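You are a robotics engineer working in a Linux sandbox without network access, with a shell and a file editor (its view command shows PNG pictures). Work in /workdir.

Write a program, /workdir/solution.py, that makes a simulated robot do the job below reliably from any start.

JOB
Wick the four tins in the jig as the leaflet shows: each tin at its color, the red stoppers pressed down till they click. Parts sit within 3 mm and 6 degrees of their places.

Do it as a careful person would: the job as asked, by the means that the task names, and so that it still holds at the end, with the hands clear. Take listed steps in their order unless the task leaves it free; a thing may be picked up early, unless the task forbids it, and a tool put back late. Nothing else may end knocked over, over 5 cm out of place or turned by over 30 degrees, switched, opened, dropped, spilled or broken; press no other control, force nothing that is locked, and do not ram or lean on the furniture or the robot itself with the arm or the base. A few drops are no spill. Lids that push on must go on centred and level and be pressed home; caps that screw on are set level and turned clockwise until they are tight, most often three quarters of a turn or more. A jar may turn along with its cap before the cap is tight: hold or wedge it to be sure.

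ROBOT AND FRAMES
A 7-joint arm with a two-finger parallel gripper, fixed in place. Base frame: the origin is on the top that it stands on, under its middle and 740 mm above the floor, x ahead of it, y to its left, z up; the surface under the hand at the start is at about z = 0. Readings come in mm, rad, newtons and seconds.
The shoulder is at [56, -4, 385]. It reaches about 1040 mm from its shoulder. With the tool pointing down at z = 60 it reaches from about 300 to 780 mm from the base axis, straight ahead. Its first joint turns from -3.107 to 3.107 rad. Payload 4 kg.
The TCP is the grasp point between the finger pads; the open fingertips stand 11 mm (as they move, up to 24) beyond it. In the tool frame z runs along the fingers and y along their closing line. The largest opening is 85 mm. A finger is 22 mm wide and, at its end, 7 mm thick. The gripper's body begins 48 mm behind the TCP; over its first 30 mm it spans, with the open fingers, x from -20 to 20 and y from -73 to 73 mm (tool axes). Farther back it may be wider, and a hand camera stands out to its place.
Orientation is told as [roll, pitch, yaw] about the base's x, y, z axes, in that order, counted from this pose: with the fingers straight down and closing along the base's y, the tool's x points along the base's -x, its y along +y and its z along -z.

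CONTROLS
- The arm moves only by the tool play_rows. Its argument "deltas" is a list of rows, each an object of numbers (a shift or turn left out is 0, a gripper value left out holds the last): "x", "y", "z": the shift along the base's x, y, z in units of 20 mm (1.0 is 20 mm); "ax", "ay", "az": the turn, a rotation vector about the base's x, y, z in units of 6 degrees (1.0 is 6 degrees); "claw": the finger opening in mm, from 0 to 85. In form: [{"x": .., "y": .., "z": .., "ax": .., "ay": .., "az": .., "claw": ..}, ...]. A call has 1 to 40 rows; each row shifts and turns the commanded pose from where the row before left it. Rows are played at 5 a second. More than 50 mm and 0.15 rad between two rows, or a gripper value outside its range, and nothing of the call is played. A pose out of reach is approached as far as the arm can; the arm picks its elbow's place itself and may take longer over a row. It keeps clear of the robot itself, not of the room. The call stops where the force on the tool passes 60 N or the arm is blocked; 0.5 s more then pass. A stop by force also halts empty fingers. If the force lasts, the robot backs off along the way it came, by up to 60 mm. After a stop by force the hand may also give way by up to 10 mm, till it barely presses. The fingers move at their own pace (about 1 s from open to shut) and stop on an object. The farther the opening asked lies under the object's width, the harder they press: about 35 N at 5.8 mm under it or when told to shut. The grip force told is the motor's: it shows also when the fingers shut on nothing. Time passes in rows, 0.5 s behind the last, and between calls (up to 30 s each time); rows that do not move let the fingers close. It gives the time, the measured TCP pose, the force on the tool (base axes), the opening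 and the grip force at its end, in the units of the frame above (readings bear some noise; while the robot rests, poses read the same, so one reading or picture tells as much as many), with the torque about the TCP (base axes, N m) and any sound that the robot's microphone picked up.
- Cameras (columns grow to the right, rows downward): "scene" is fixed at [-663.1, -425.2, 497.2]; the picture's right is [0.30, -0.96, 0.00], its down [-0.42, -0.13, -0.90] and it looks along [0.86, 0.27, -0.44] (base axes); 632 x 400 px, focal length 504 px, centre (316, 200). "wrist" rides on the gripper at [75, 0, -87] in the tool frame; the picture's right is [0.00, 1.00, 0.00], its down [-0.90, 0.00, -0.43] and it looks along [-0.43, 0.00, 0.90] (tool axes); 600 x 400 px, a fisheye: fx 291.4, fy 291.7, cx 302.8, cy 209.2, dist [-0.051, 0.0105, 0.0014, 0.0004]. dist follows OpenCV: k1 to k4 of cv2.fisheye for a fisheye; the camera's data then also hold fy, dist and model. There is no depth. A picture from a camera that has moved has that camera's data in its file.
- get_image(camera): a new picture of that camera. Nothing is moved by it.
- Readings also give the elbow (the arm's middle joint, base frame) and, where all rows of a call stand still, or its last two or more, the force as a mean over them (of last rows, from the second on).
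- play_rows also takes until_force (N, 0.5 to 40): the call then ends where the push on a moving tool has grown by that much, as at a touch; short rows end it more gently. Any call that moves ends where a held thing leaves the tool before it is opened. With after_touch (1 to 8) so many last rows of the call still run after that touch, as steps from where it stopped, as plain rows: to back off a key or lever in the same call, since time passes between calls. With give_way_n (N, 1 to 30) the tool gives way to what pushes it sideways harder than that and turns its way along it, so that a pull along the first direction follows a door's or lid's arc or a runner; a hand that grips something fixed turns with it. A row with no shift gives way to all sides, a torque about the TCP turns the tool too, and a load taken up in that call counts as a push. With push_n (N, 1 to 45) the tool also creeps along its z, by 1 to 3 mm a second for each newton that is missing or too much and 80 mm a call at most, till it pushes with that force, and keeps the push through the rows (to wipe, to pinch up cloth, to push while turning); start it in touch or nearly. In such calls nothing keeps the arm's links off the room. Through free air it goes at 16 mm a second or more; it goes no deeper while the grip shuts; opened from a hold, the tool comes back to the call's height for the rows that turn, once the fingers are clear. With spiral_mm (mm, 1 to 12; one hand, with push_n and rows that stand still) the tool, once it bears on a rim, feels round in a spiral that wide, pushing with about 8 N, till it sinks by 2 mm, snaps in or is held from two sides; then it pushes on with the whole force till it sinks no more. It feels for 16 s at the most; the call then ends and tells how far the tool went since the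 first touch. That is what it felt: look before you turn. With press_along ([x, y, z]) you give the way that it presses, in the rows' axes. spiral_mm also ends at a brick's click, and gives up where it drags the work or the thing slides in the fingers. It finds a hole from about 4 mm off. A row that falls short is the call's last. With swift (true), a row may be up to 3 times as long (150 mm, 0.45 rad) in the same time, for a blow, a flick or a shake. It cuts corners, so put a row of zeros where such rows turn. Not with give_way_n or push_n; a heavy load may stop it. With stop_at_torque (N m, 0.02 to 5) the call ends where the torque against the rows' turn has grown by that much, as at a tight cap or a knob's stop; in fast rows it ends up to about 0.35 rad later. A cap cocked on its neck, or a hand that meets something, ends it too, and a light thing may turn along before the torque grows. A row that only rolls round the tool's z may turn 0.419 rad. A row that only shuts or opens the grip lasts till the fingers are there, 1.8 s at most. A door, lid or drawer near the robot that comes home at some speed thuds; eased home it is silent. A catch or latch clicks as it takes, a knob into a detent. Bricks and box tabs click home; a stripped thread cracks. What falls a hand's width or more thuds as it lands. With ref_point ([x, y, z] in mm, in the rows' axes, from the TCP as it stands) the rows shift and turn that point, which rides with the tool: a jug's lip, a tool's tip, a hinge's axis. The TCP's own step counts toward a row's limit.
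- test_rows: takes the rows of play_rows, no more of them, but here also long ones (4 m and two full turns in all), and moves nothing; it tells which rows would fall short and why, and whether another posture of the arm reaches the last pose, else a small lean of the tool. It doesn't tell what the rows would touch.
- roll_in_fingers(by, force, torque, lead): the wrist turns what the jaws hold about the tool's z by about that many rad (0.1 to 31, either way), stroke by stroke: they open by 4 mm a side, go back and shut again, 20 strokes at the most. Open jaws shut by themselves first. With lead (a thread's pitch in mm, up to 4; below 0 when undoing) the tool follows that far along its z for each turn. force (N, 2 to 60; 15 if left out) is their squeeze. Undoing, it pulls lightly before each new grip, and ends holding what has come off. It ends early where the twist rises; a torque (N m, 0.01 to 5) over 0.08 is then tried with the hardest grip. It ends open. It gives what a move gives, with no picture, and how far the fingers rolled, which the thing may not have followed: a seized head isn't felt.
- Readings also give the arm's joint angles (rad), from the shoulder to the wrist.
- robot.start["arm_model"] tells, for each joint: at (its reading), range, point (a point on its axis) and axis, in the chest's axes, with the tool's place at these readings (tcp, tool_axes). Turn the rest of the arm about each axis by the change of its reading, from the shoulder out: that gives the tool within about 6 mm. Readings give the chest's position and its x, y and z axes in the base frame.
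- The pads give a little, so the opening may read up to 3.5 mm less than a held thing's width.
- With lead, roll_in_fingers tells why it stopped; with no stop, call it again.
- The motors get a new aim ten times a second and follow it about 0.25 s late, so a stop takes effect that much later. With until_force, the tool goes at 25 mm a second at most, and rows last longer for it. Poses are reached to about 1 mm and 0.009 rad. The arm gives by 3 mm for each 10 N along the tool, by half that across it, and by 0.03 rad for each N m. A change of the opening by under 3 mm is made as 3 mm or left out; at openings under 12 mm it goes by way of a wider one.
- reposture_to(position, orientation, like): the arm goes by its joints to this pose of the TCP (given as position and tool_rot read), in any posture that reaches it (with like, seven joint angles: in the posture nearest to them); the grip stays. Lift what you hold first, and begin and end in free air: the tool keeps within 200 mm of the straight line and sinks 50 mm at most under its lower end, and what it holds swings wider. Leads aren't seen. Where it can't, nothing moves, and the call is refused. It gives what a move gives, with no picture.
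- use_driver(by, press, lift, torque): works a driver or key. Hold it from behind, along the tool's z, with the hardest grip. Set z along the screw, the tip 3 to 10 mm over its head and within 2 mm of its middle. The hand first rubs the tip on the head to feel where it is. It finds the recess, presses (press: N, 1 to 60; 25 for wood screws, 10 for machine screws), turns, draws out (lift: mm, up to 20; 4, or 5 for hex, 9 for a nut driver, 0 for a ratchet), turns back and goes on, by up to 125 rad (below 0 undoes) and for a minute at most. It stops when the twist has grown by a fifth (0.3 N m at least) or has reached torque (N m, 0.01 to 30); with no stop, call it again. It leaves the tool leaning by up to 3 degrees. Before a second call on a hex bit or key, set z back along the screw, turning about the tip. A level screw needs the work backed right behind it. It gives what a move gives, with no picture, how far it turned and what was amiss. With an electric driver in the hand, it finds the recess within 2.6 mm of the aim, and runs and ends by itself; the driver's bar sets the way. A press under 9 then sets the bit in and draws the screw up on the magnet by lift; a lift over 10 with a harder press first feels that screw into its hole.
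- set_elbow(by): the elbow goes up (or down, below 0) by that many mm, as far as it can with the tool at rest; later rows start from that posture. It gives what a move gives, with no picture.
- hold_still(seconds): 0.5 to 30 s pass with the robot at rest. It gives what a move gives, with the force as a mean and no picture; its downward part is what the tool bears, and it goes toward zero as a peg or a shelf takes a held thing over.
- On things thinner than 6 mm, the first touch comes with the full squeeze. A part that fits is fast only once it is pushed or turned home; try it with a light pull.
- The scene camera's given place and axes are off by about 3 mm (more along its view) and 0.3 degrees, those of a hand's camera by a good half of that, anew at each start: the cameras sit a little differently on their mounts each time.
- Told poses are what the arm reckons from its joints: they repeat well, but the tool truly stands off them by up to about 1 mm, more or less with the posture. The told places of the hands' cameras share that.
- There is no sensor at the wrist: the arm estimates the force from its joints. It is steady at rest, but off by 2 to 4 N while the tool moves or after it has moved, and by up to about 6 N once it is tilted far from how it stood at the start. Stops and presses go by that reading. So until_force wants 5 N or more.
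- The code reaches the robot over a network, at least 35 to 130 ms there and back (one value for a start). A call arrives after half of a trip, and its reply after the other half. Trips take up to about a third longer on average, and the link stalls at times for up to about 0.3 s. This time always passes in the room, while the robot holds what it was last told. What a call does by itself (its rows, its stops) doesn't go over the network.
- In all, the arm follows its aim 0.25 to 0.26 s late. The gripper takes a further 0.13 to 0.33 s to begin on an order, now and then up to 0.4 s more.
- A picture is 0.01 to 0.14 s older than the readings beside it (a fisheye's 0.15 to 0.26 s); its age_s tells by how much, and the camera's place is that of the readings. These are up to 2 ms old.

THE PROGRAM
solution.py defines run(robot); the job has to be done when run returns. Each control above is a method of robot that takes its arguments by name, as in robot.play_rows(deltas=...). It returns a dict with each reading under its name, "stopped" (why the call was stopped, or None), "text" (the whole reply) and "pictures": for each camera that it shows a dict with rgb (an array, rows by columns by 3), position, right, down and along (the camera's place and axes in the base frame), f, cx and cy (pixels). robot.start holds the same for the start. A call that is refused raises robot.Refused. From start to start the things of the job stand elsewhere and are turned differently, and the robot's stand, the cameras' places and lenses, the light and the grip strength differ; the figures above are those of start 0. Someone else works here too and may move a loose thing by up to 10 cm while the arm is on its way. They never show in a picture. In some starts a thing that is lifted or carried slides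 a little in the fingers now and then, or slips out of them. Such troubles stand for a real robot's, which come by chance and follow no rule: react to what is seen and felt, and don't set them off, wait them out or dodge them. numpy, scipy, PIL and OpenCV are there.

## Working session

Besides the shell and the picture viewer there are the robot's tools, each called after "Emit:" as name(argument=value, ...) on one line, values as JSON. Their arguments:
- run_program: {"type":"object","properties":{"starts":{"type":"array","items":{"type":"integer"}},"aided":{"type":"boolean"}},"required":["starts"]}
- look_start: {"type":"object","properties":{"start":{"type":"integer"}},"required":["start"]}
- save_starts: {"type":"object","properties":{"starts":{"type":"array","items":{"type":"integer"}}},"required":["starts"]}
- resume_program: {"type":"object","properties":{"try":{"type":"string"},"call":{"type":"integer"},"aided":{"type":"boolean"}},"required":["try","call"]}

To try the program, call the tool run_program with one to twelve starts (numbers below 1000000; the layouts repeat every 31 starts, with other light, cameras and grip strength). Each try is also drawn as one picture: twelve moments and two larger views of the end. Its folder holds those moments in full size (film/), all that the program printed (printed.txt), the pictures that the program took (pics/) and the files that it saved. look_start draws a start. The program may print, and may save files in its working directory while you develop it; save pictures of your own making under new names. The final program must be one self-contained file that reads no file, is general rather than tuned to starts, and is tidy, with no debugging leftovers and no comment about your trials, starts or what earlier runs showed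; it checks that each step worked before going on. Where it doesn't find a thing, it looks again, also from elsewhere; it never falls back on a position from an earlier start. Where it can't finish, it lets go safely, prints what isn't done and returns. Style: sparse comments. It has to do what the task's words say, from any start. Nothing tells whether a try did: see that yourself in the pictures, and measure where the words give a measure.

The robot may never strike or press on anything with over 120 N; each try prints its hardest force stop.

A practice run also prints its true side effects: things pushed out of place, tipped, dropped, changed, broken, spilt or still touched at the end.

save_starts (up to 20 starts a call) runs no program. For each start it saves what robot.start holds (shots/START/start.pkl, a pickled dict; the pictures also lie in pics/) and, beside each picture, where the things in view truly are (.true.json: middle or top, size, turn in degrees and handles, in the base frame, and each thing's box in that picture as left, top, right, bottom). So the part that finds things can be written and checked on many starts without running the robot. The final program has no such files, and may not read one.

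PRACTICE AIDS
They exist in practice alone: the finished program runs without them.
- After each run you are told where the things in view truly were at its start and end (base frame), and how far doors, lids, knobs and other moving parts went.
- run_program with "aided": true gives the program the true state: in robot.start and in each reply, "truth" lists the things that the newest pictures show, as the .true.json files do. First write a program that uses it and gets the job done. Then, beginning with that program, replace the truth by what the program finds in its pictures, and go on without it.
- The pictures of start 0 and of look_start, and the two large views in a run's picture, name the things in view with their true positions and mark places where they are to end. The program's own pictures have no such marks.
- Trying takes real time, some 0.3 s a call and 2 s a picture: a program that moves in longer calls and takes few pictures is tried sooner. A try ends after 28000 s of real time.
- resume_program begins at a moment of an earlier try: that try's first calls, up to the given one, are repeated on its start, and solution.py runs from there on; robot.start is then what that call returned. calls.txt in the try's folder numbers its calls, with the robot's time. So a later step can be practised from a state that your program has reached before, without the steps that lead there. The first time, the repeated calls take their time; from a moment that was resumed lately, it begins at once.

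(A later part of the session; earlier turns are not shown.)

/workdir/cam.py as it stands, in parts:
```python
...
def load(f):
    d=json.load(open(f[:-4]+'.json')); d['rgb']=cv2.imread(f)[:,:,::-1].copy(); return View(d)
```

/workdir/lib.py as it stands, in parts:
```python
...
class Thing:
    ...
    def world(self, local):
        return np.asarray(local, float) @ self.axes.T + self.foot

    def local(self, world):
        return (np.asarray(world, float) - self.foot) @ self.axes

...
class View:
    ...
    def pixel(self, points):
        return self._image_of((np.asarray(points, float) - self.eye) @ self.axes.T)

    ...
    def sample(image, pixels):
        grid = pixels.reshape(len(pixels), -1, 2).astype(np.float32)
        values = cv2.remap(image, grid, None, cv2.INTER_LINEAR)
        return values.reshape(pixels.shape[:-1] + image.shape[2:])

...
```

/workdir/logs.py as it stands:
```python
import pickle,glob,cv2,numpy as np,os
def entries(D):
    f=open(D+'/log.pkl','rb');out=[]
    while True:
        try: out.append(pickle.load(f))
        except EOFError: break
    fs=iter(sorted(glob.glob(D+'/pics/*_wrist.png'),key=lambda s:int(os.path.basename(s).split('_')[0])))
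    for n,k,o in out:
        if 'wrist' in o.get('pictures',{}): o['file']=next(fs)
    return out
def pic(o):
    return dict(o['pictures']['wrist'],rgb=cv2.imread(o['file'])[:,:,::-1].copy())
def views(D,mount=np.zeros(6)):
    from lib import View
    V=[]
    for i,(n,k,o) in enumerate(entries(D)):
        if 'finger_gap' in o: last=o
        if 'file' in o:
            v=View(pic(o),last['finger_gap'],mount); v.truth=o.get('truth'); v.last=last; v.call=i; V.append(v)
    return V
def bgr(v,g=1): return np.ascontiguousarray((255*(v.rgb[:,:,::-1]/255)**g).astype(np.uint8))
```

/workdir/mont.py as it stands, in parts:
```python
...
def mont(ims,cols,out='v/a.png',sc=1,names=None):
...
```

View /workdir/v/a.png

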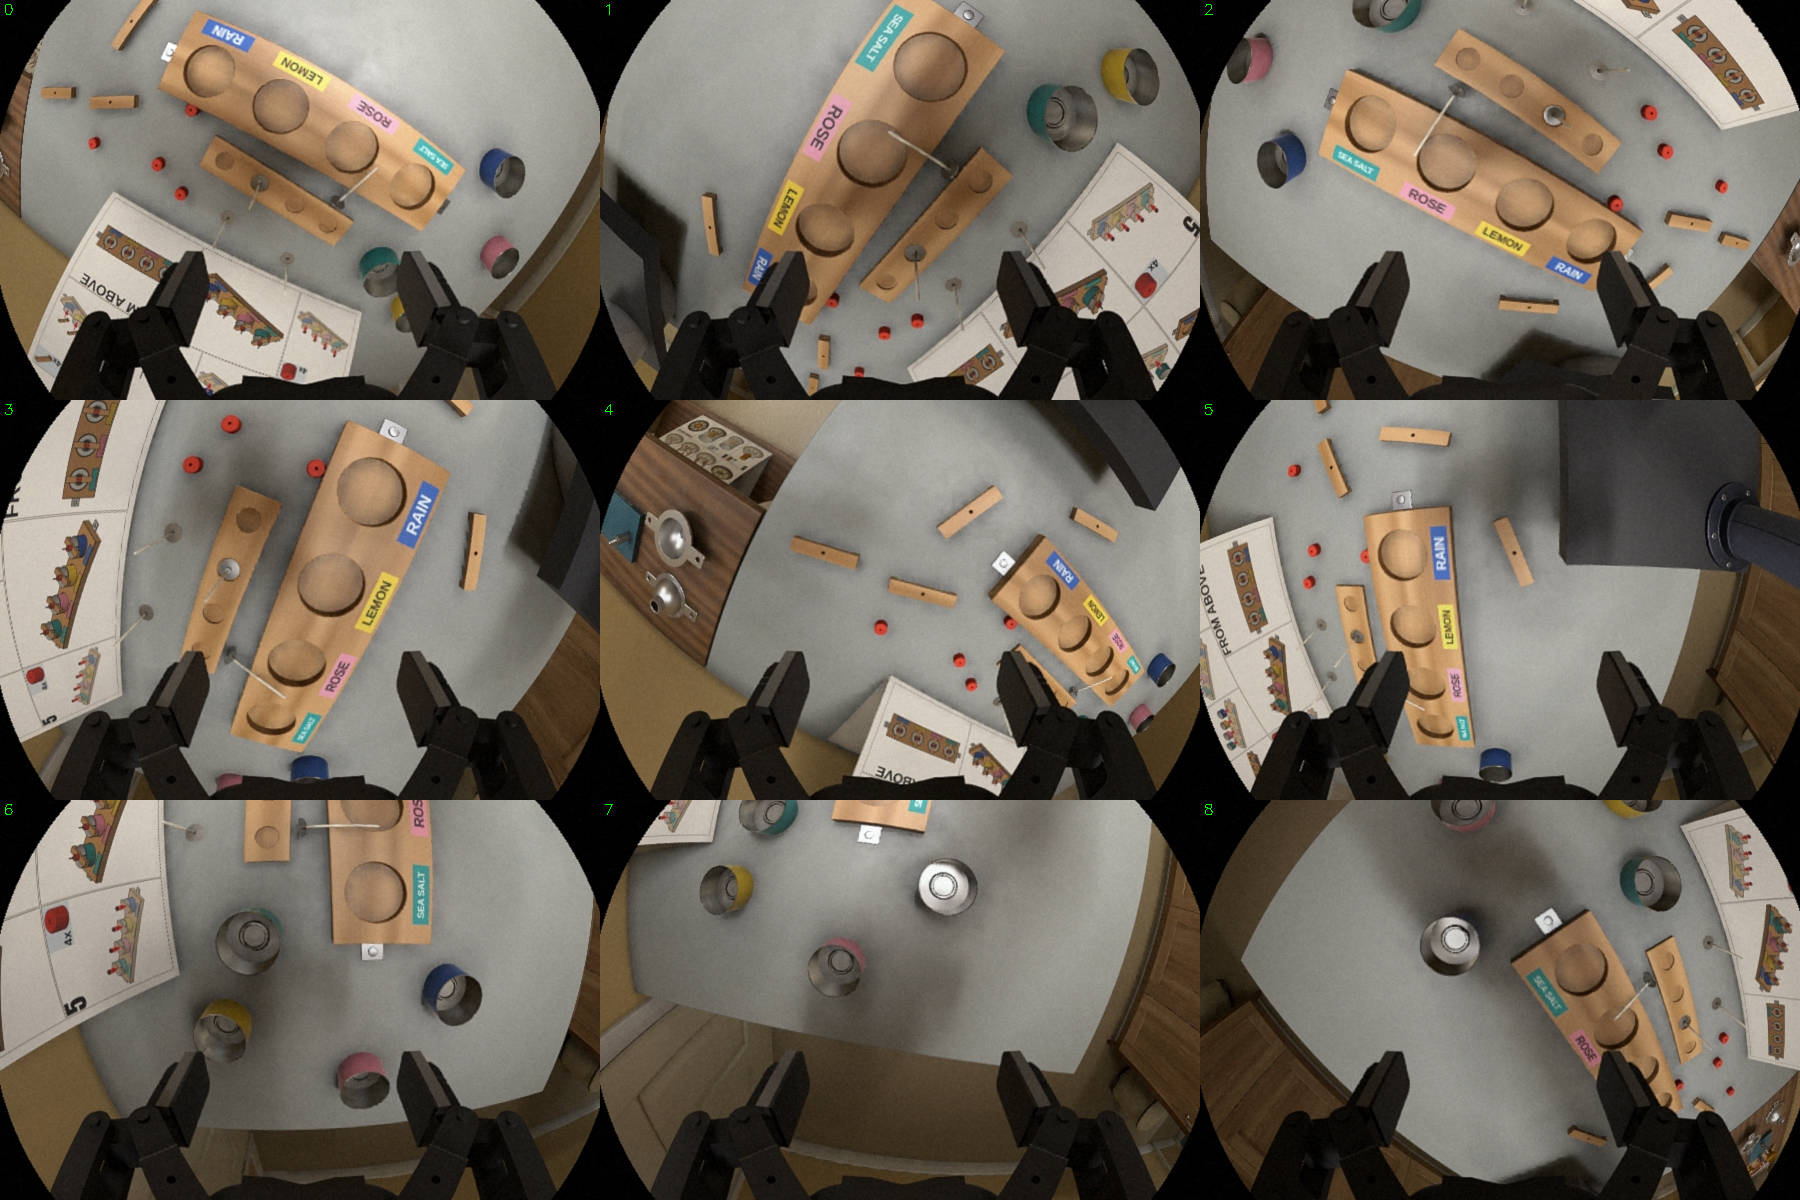

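```bash
cd /workdir && cat > x1.py <<'E'
from logs import *; from mont import mont
import pickle
S=pickle.load(open('runs/006_start0/shots.pkl','rb'))
print(len(S),S[0].keys())
ims=[np.ascontiguousarray(s['pictures']['wrist']['rgb'][30:370,150:450,::-1]) for s in S if 'wrist' in s['pictures']]
mont(ims[:24],6,names=['%d z%d'%(i,s['p'][2]) for i,s in enumerate(S)])
E
python3 x1.py
```

```text
29 dict_keys(['stopped', 'text', 'taken', 'truth', 'pictures', 'cam', 'p', 'R'])
```

View /workdir/v/a.png

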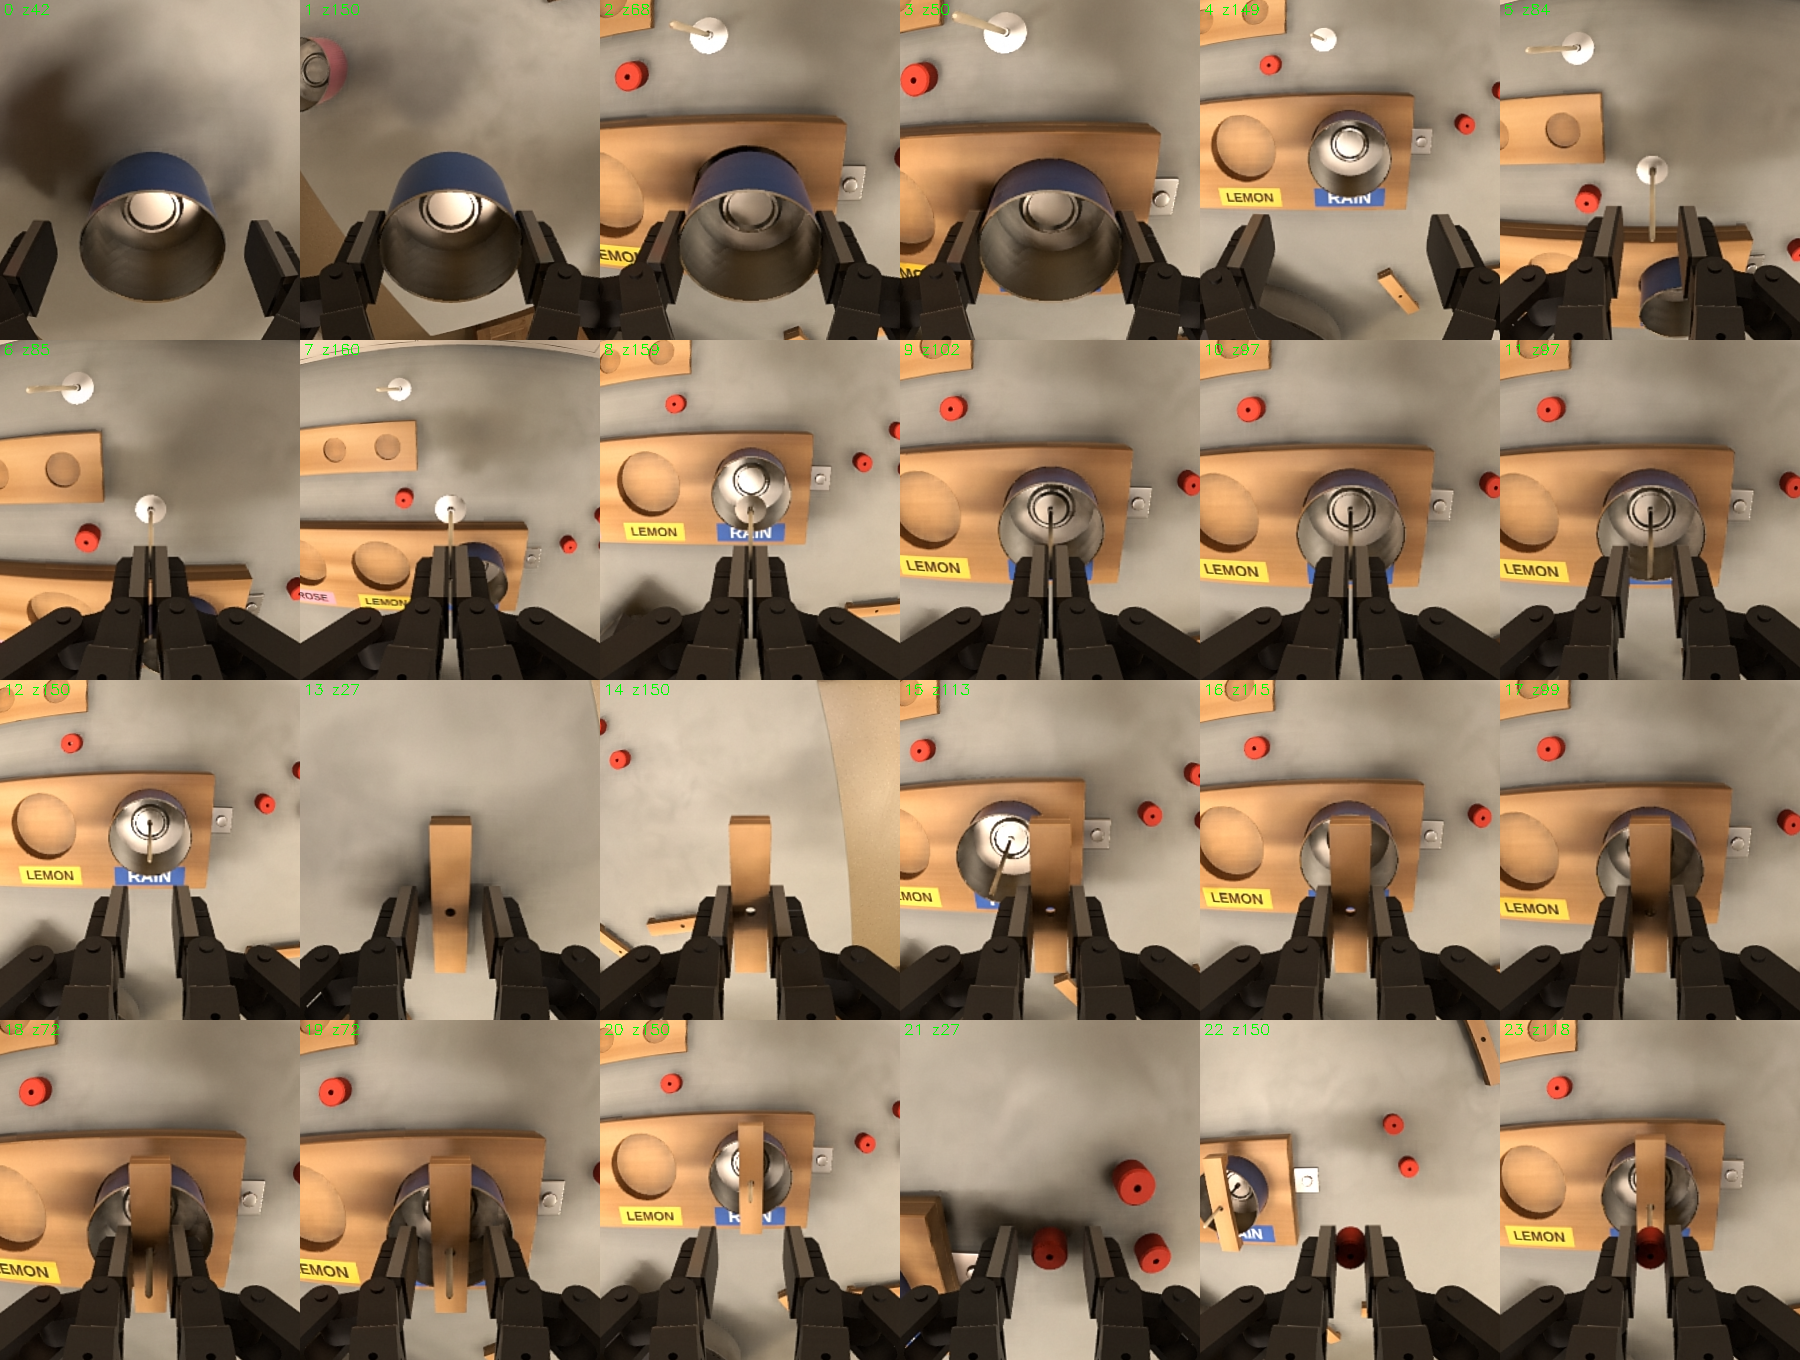

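```bash
cd /workdir && cat > x1.py <<'E'
from logs import *; from lib import *
import pickle
C=pickle.load(open('cal007.pkl','rb'))
A={}
for s,(jig,m) in C.items():
    E=entries('runs/007_start%d'%s); T={}
    for n,k,o in E:
        for t in o.get('truth') or []: T[(t['name'],tuple(t['centre']))]=t
    for (n,c),t in T.items(): A.setdefault(n.split()[-1],[]).append(jig.local(c).round())
for n,v in A.items():
    v=np.array(v); print(n,len(v),v.min(0),v.max(0))
o=E[0][2]; print(o['arm_model']); print(o.keys())
for n,k,o in entries('runs/008_start11'):
    if n=='reposture_to': print(k); print(o['text']); break
E
python3 x1.py; cat runs/008_start11/printed.txt | cut -c1-220; ls runs/007_start9 runs/007_start9/pics | head -20; cat runs/007_start9/calls.txt | head -8
```

```text
tin 36 [ 162. -235.   21.] [396. 200.  21.]
wick 36 [-157. -180.   25.] [149. -34.  41.]
bar 36 [-392. -220.    6.] [ 16. 187.   6.]
stopper 36 [-272. -250.    7.] [-44.  49.   7.]
rest 3 [   2. -115.    4.] [ 16. -94.   4.]
leaflet 1 [  -0. -304.  133.] [  -0. -304.  133.]
rocker 1 [ 240. -400.  453.] [ 240. -400.  453.]
half 1 [-565. -204.   17.] [-565. -204.   17.]
{'at': [-0.47298, 0.48939, 0.27978, 1.42157, -0.13736, 1.24861, -2.37679], 'range': [[-3.05433, 3.05433], [-2.19911, 2.19911], [-3.05433, 3.05433], [0.03491, 2.53073], [-3.05433, 3.05433], [-2.04204, 2.04204], [-3.05433, 3.05433]], 'point': [[60.0, 0.0, -128.3], [57.6, -4.8, 0.0], [142.7, -55.5, 185.7], [234.9, -95.8, 370.6], [381.8, -228.1, 303.9], [454.4, -297.5, 270.5], [454.6, -297.5, 103.1]], 'axis': [[0.0, 0.0, 1.0], [0.4556, 0.8902, 0.0], [-0.4185, 0.2142, -0.8826], [0.6549, 0.7445, -0.1299], [-0.6845, 0.6572, 0.3157], [0.6926, 0.7213, 0.0001], [-0.0008, 0.0006, 1.0]], 'slides': [False, False, False, False, False, False, False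], 'tcp': [454.8, -297.6, -39.0], 'tool_axes': [[-1.0, 0.0002, -0.0008], [0.0002, 1.0, -0.0006], [0.0008, -0.0006, -1.0]]}
dict_keys(['stopped', 'text', 'time_s', 'position', 'tool_rot', 'contact_force', 'moment', 'finger_gap', 'grip_force', 'joint angles', 'elbow', 'chest position', 'chest axes', 'truth', 'pictures', 'arm_model', 'file'])
{'position': [322.0, 183.0, 330.0], 'orientation': [0.0, 0.0, 0.17336827364180937], 'like': [0.6099570689311264, 0.12116855053014985, 0.0, 1.9950893418603686, 0.0, 1.0253347611992747, 2.7050038583004765]}
time_s: 4.4
position: [321.7, 182.8, 330.2]
tool_rot: [0.0, -0.002, 0.169]
contact_force: [0.4, 2.6, -1.4]
moment: [-0.43, 0.04, -0.17]
finger_gap: 85.2
grip_force: 0.1
joint angles: [0.642, 0.119, 0.04, 1.997, -0.003, 1.025, 2.709]
elbow: [103.1, 26.0, 803.1]
chest position: [0.0, -0.1, 384.9]
chest axes: [[1.0, 0.0, 0.0], [0.0, 1.0, 0.0], [0.0, 0.0, 1.0]]
{'x': 2.0} every row is in reach
{'y': -2.0} every row is in reach
{'x': 1.0, 'y': -1.0} every row is in reach
{'z': -2.0} every row is in reach
{'y': 2.0} every row is in reach
{'x': -2.0} every row is in reach
{'az': -2.0} every row is in reach
re 4 [322. 183. 330.] [ 0.  -0.1  9.7] [37, 7, 2, 114, 0, 59, 155] [103.  26. 803.]  
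re 13 [312. 207. 200.] [ 0.000e+00 -1.000e-01 -1.407e+02] [39, 22, -1, 125, 0, 32, 0] [186.  95. 775.]  
re 21 [312. 207. 200.] [-0.2 -0.1 64.4] [41, 22, 2, 126, -1, 32, -153] [182.  99. 775.]  
re 24 [ 79. 494. 150.] [-1.000e-01 -2.000e-01  1.129e+02] [89, 43, 1, 96, -1, 41, -154] [ 73. 284. 695.]  
  rows None 26 [ 79. 494.  90.] [0.000e+00 1.000e-01 1.128e+02] [89, 49, 1, 97, -2, 34, -153] [ 73. 318. 660.]  ['elbow: [72.9, 318.0, 659.9]']
  rows None 28 [ 79. 494. 150.] [0.000e+00 1.000e-01 1.128e+02] [89, 43, 2, 96, -2, 42, -153] [ 70. 285. 694.]  ['elbow: [69.9, 284.9, 694.0]']
re 41 [ 79. 494. 150.] [ 0.2  0.  -2.4] [86, 43, -3, 96, 3, 41, 88] [ 85. 284. 694.]  
re 43 [ -0. 500. 150.] [ 0.1 -0.3  7. ] [98, 43, 2, 94, -1, 43, 91] [ 25. 288. 690.]  
re 47 [ 82. 387. 150.] [ -0.1   0.1 -73.1] [86, 34, -1, 117, 1, 29, 20] [ 81. 234. 734.]  
re 51 [283.  74. 150.] [ 1.000e-01 -9.800e+00 -1.612e+02] [18, 28, 0, 135, 0, 27, 0] [249.  57. 756.]  
  rows None 53 [283.  75.  60.] [-1.000e-01 -1.000e+01 -1.614e+02] [18, 46, 0, 136, 0, 8, 0] [348.  88. 679.]  ['elbow: [348.2, 88.1, 679.0]']
  rows None 55 [283.  75. 150.] [-1.000e-01 -1.000e+01 -1.614e+02] [18, 28, -1, 135, 0, 27, 0] [251.  55. 756.]  ['elbow: [250.9, 55.0, 756.0]']
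re 57 [150. -15. 170.] [-1.000e-01 -3.210e+01  1.707e+02] [-9, 31, 0, 142, 0, 39, 1] [274. -41. 745.]  
  rows None 60 [150. -15.  44.] [-1.000e-01 -3.210e+01  1.708e+02] [-9, 59, 0, 140, -1, 13, 1] [414. -64. 603.]  ['elbow: [414.1, -63.8, 603.0]']
  rows None 63 [150. -15. 170.] [-1.000e-01 -3.220e+01  1.708e+02] [-9, 31, 1, 142, 0, 39, 1] [276. -40. 744.]  ['elbow: [275.9, -40.0, 743.9]']
re 71 [330. 100. 149.] [-0.1 -0.2 45.4] [22, 27, 2, 135, -3, 17, -152] [241.  66. 759.]  
  rows None 76 [330. 100. 150.] [   0.3   -0.2 -164.7] [-7, 33, -36, 134, 47, 27, -54] [284. -33. 740.]  ['elbow: [284.0, -33.1, 740.0]']
  rows None 82 [330. 100. 150.] [  0.3   0.  -14.8] [-26, 51, -69, 134, 70, 50, 72] [ 347. -148.  655.]  ['elbow: [346.9, -148.0, 655.2]']
elbow 85 [330. 100. 150.] [  0.2   0.  -14.7] [11, 28, -11, 135, 16, 18, 129] [253.  33. 757.]  ['out of reach, approached as far as the arm can: row 1']
refused 300 0 180 it found no way there; nothing moved
re 93 [320. 210. 150.] [ 1.00e-01  0.00e+00 -1.41e+02] [38, 30, -1, 127, 1, 23, -1] [229. 127. 748.]  
None
  rows None 99 [246. 349. 151.] [-1.000e-01  1.000e-01 -1.411e+02] [63, 34, 1, 116, -2, 30, -21] [173. 209. 732.]  ['elbow: [173.0, 209.0, 731.9]']
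  rows None 102 [246. 350.  56.] [-1.00e-01  2.00e-01 -1.41e+02] [62, 48, 1, 117, -2, 15, -21] [209. 273. 668.]  ['elbow: [208.9, 273.0, 668.2]']
[246.  349.9  44.1]
  rows None 107 [245. 350. 150.] [-1.00e-01  1.00e-01 -1.41e+02] [63, 34, 1, 116, -2, 30, -21] [173. 210. 732.]  ['elbow: [173.0, 209.9, 731.8]']
  rows None 110 [129. 350. 149.] [-1.000e-01  0.000e+00 -1.411e+02] [80, 32, 3, 123, -3, 25, -36] [102. 217. 743.]  ['elbow: [102.1, 217.0, 742.9]']
  rows None 112 [129. 350.  55.] [-1.000e-01  0.000e+00 -1.411e+02] [79, 46, 1, 124, -4, 9, -35] [123. 298. 675.]  ['elbow: [123.0, 297.8, 675.1]']
[129.3 350.5  24.1]
  rows None 120 [129. 350. 150.] [-1.000e-01  0.000e+00 -1.411e+02] [81, 32, 3, 123, -4, 25, -36] [101. 216. 743.]  ['elbow: [101.0, 216.0, 743.0]']
runs/007_start9:
calls.txt
film
film.png
log.pkl
pics
printed.txt
solution.py

runs/007_start9/pics:
000_scene.json
000_scene.png
000_wrist.json
000_wrist.png
004_wrist.json
004_wrist.png
008_wrist.json
008_wrist.png
012_wrist.json
012_wrist.png
1 1.1 s play_rows
2 3.2 s play_rows
3 4.3 s hold_still
4 4.4 s get_image
5 8.0 s play_rows
6 9.0 s hold_still
7 9.1 s get_image
8 12.5 s play_rows
```

```bash
cd /workdir && cat > x1.py <<'E'
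import json,glob
for s in range(31):
    T={}
    for f in glob.glob(f'shots/{s}/pics/*.true.json')+glob.glob(f'shots/{s}/*.true.json'):
        d=json.load(open(f)); d=d['things'] if isinstance(d,dict) and 'things' in d else d
        for t in d: T[t['name'],tuple(t.get('centre',[]))]=t
    print(s,len(T),[(t['name'][-7:],t['centre'],t['size'],t['yaw']) for t in T.values() if 'rest' in t['name'] or 'leaflet' in t['name'] or 'jig' in t['name']])
E
python3 x1.py | sed 's/\.0//g'
```

```text
0 16 []
1 16 []
2 16 []
3 16 []
4 16 []
5 16 []
6 16 []
7 16 []
8 16 []
9 16 []
10 16 []
11 16 []
12 16 []
13 16 []
14 16 []
15 16 []
16 16 []
17 16 []
18 16 []
19 16 []
20 16 []
21 16 []
22 16 []
23 16 []
24 16 []
25 16 []
26 16 []
27 15 []
28 16 []
29 16 []
30 16 []
```

```bash
cd /workdir && cat > x1.py <<'E'
from logs import *; from lib import *; from mont import mont
import pickle
C=pickle.load(open('cal007.pkl','rb'))
ims=[]
for s,(jig,m) in C.items():
    V=views('runs/007_start%d'%s,m)[-11:]; T={}
    for n,k,o in entries('runs/007_start%d'%s):
        for t in o.get('truth') or []: T[(t['name'],tuple(t['centre']))]=t
    print(s,[(t['name'],jig.local(t['centre']).round(),t['size'],t['yaw'],t['tilt'],t['foot_top_z']) for t in T.values() if 'rest' in t['name'] or 'leaf' in t['name']])
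    xs=np.arange(-540,540,1.8); ys=np.arange(-380,340,1.8)
    G=jig.world(np.stack([*np.meshgrid(xs,ys),np.full((len(ys),len(xs)),8)],-1))
    st=[]
    for v in V:
        px=v.pixel(G); c=v.sample(v.balanced,px); c[v.sample(v.clear,px)<.99]=np.nan; st.append(c)
    ims.append(np.nan_to_num(np.nanmedian(st,0))[::-1,:,::-1].clip(0,255).astype(np.uint8))
mont(ims,3,names=list(C))
E
python3 x1.py 2>&1 | grep -v Warn
```

```text
  ims.append(np.nan_to_num(np.nanmedian(st,0))[::-1,:,::-1].clip(0,255).astype(np.uint8))
1 [('wick rest', array([  15., -115.,    4.]), [200.0, 44.0, 7.0], -90.0, 0, [0.0, 7.0]), ('leaflet', array([  -0., -304.,  133.]), [420.0, 193.0, 265.0], -90.0, 0, [0.0, 265.0])]
3 []
5 []
6 []
9 [('wick rest', array([  2., -94.,   4.]), [200.0, 44.0, 7.0], -94.0, 0, [0.0, 7.0])]
13 []
17 []
22 []
28 [('wick rest', array([  16., -115.,    4.]), [200.0, 44.0, 7.0], -135.0, 0, [0.0, 7.0])]
```

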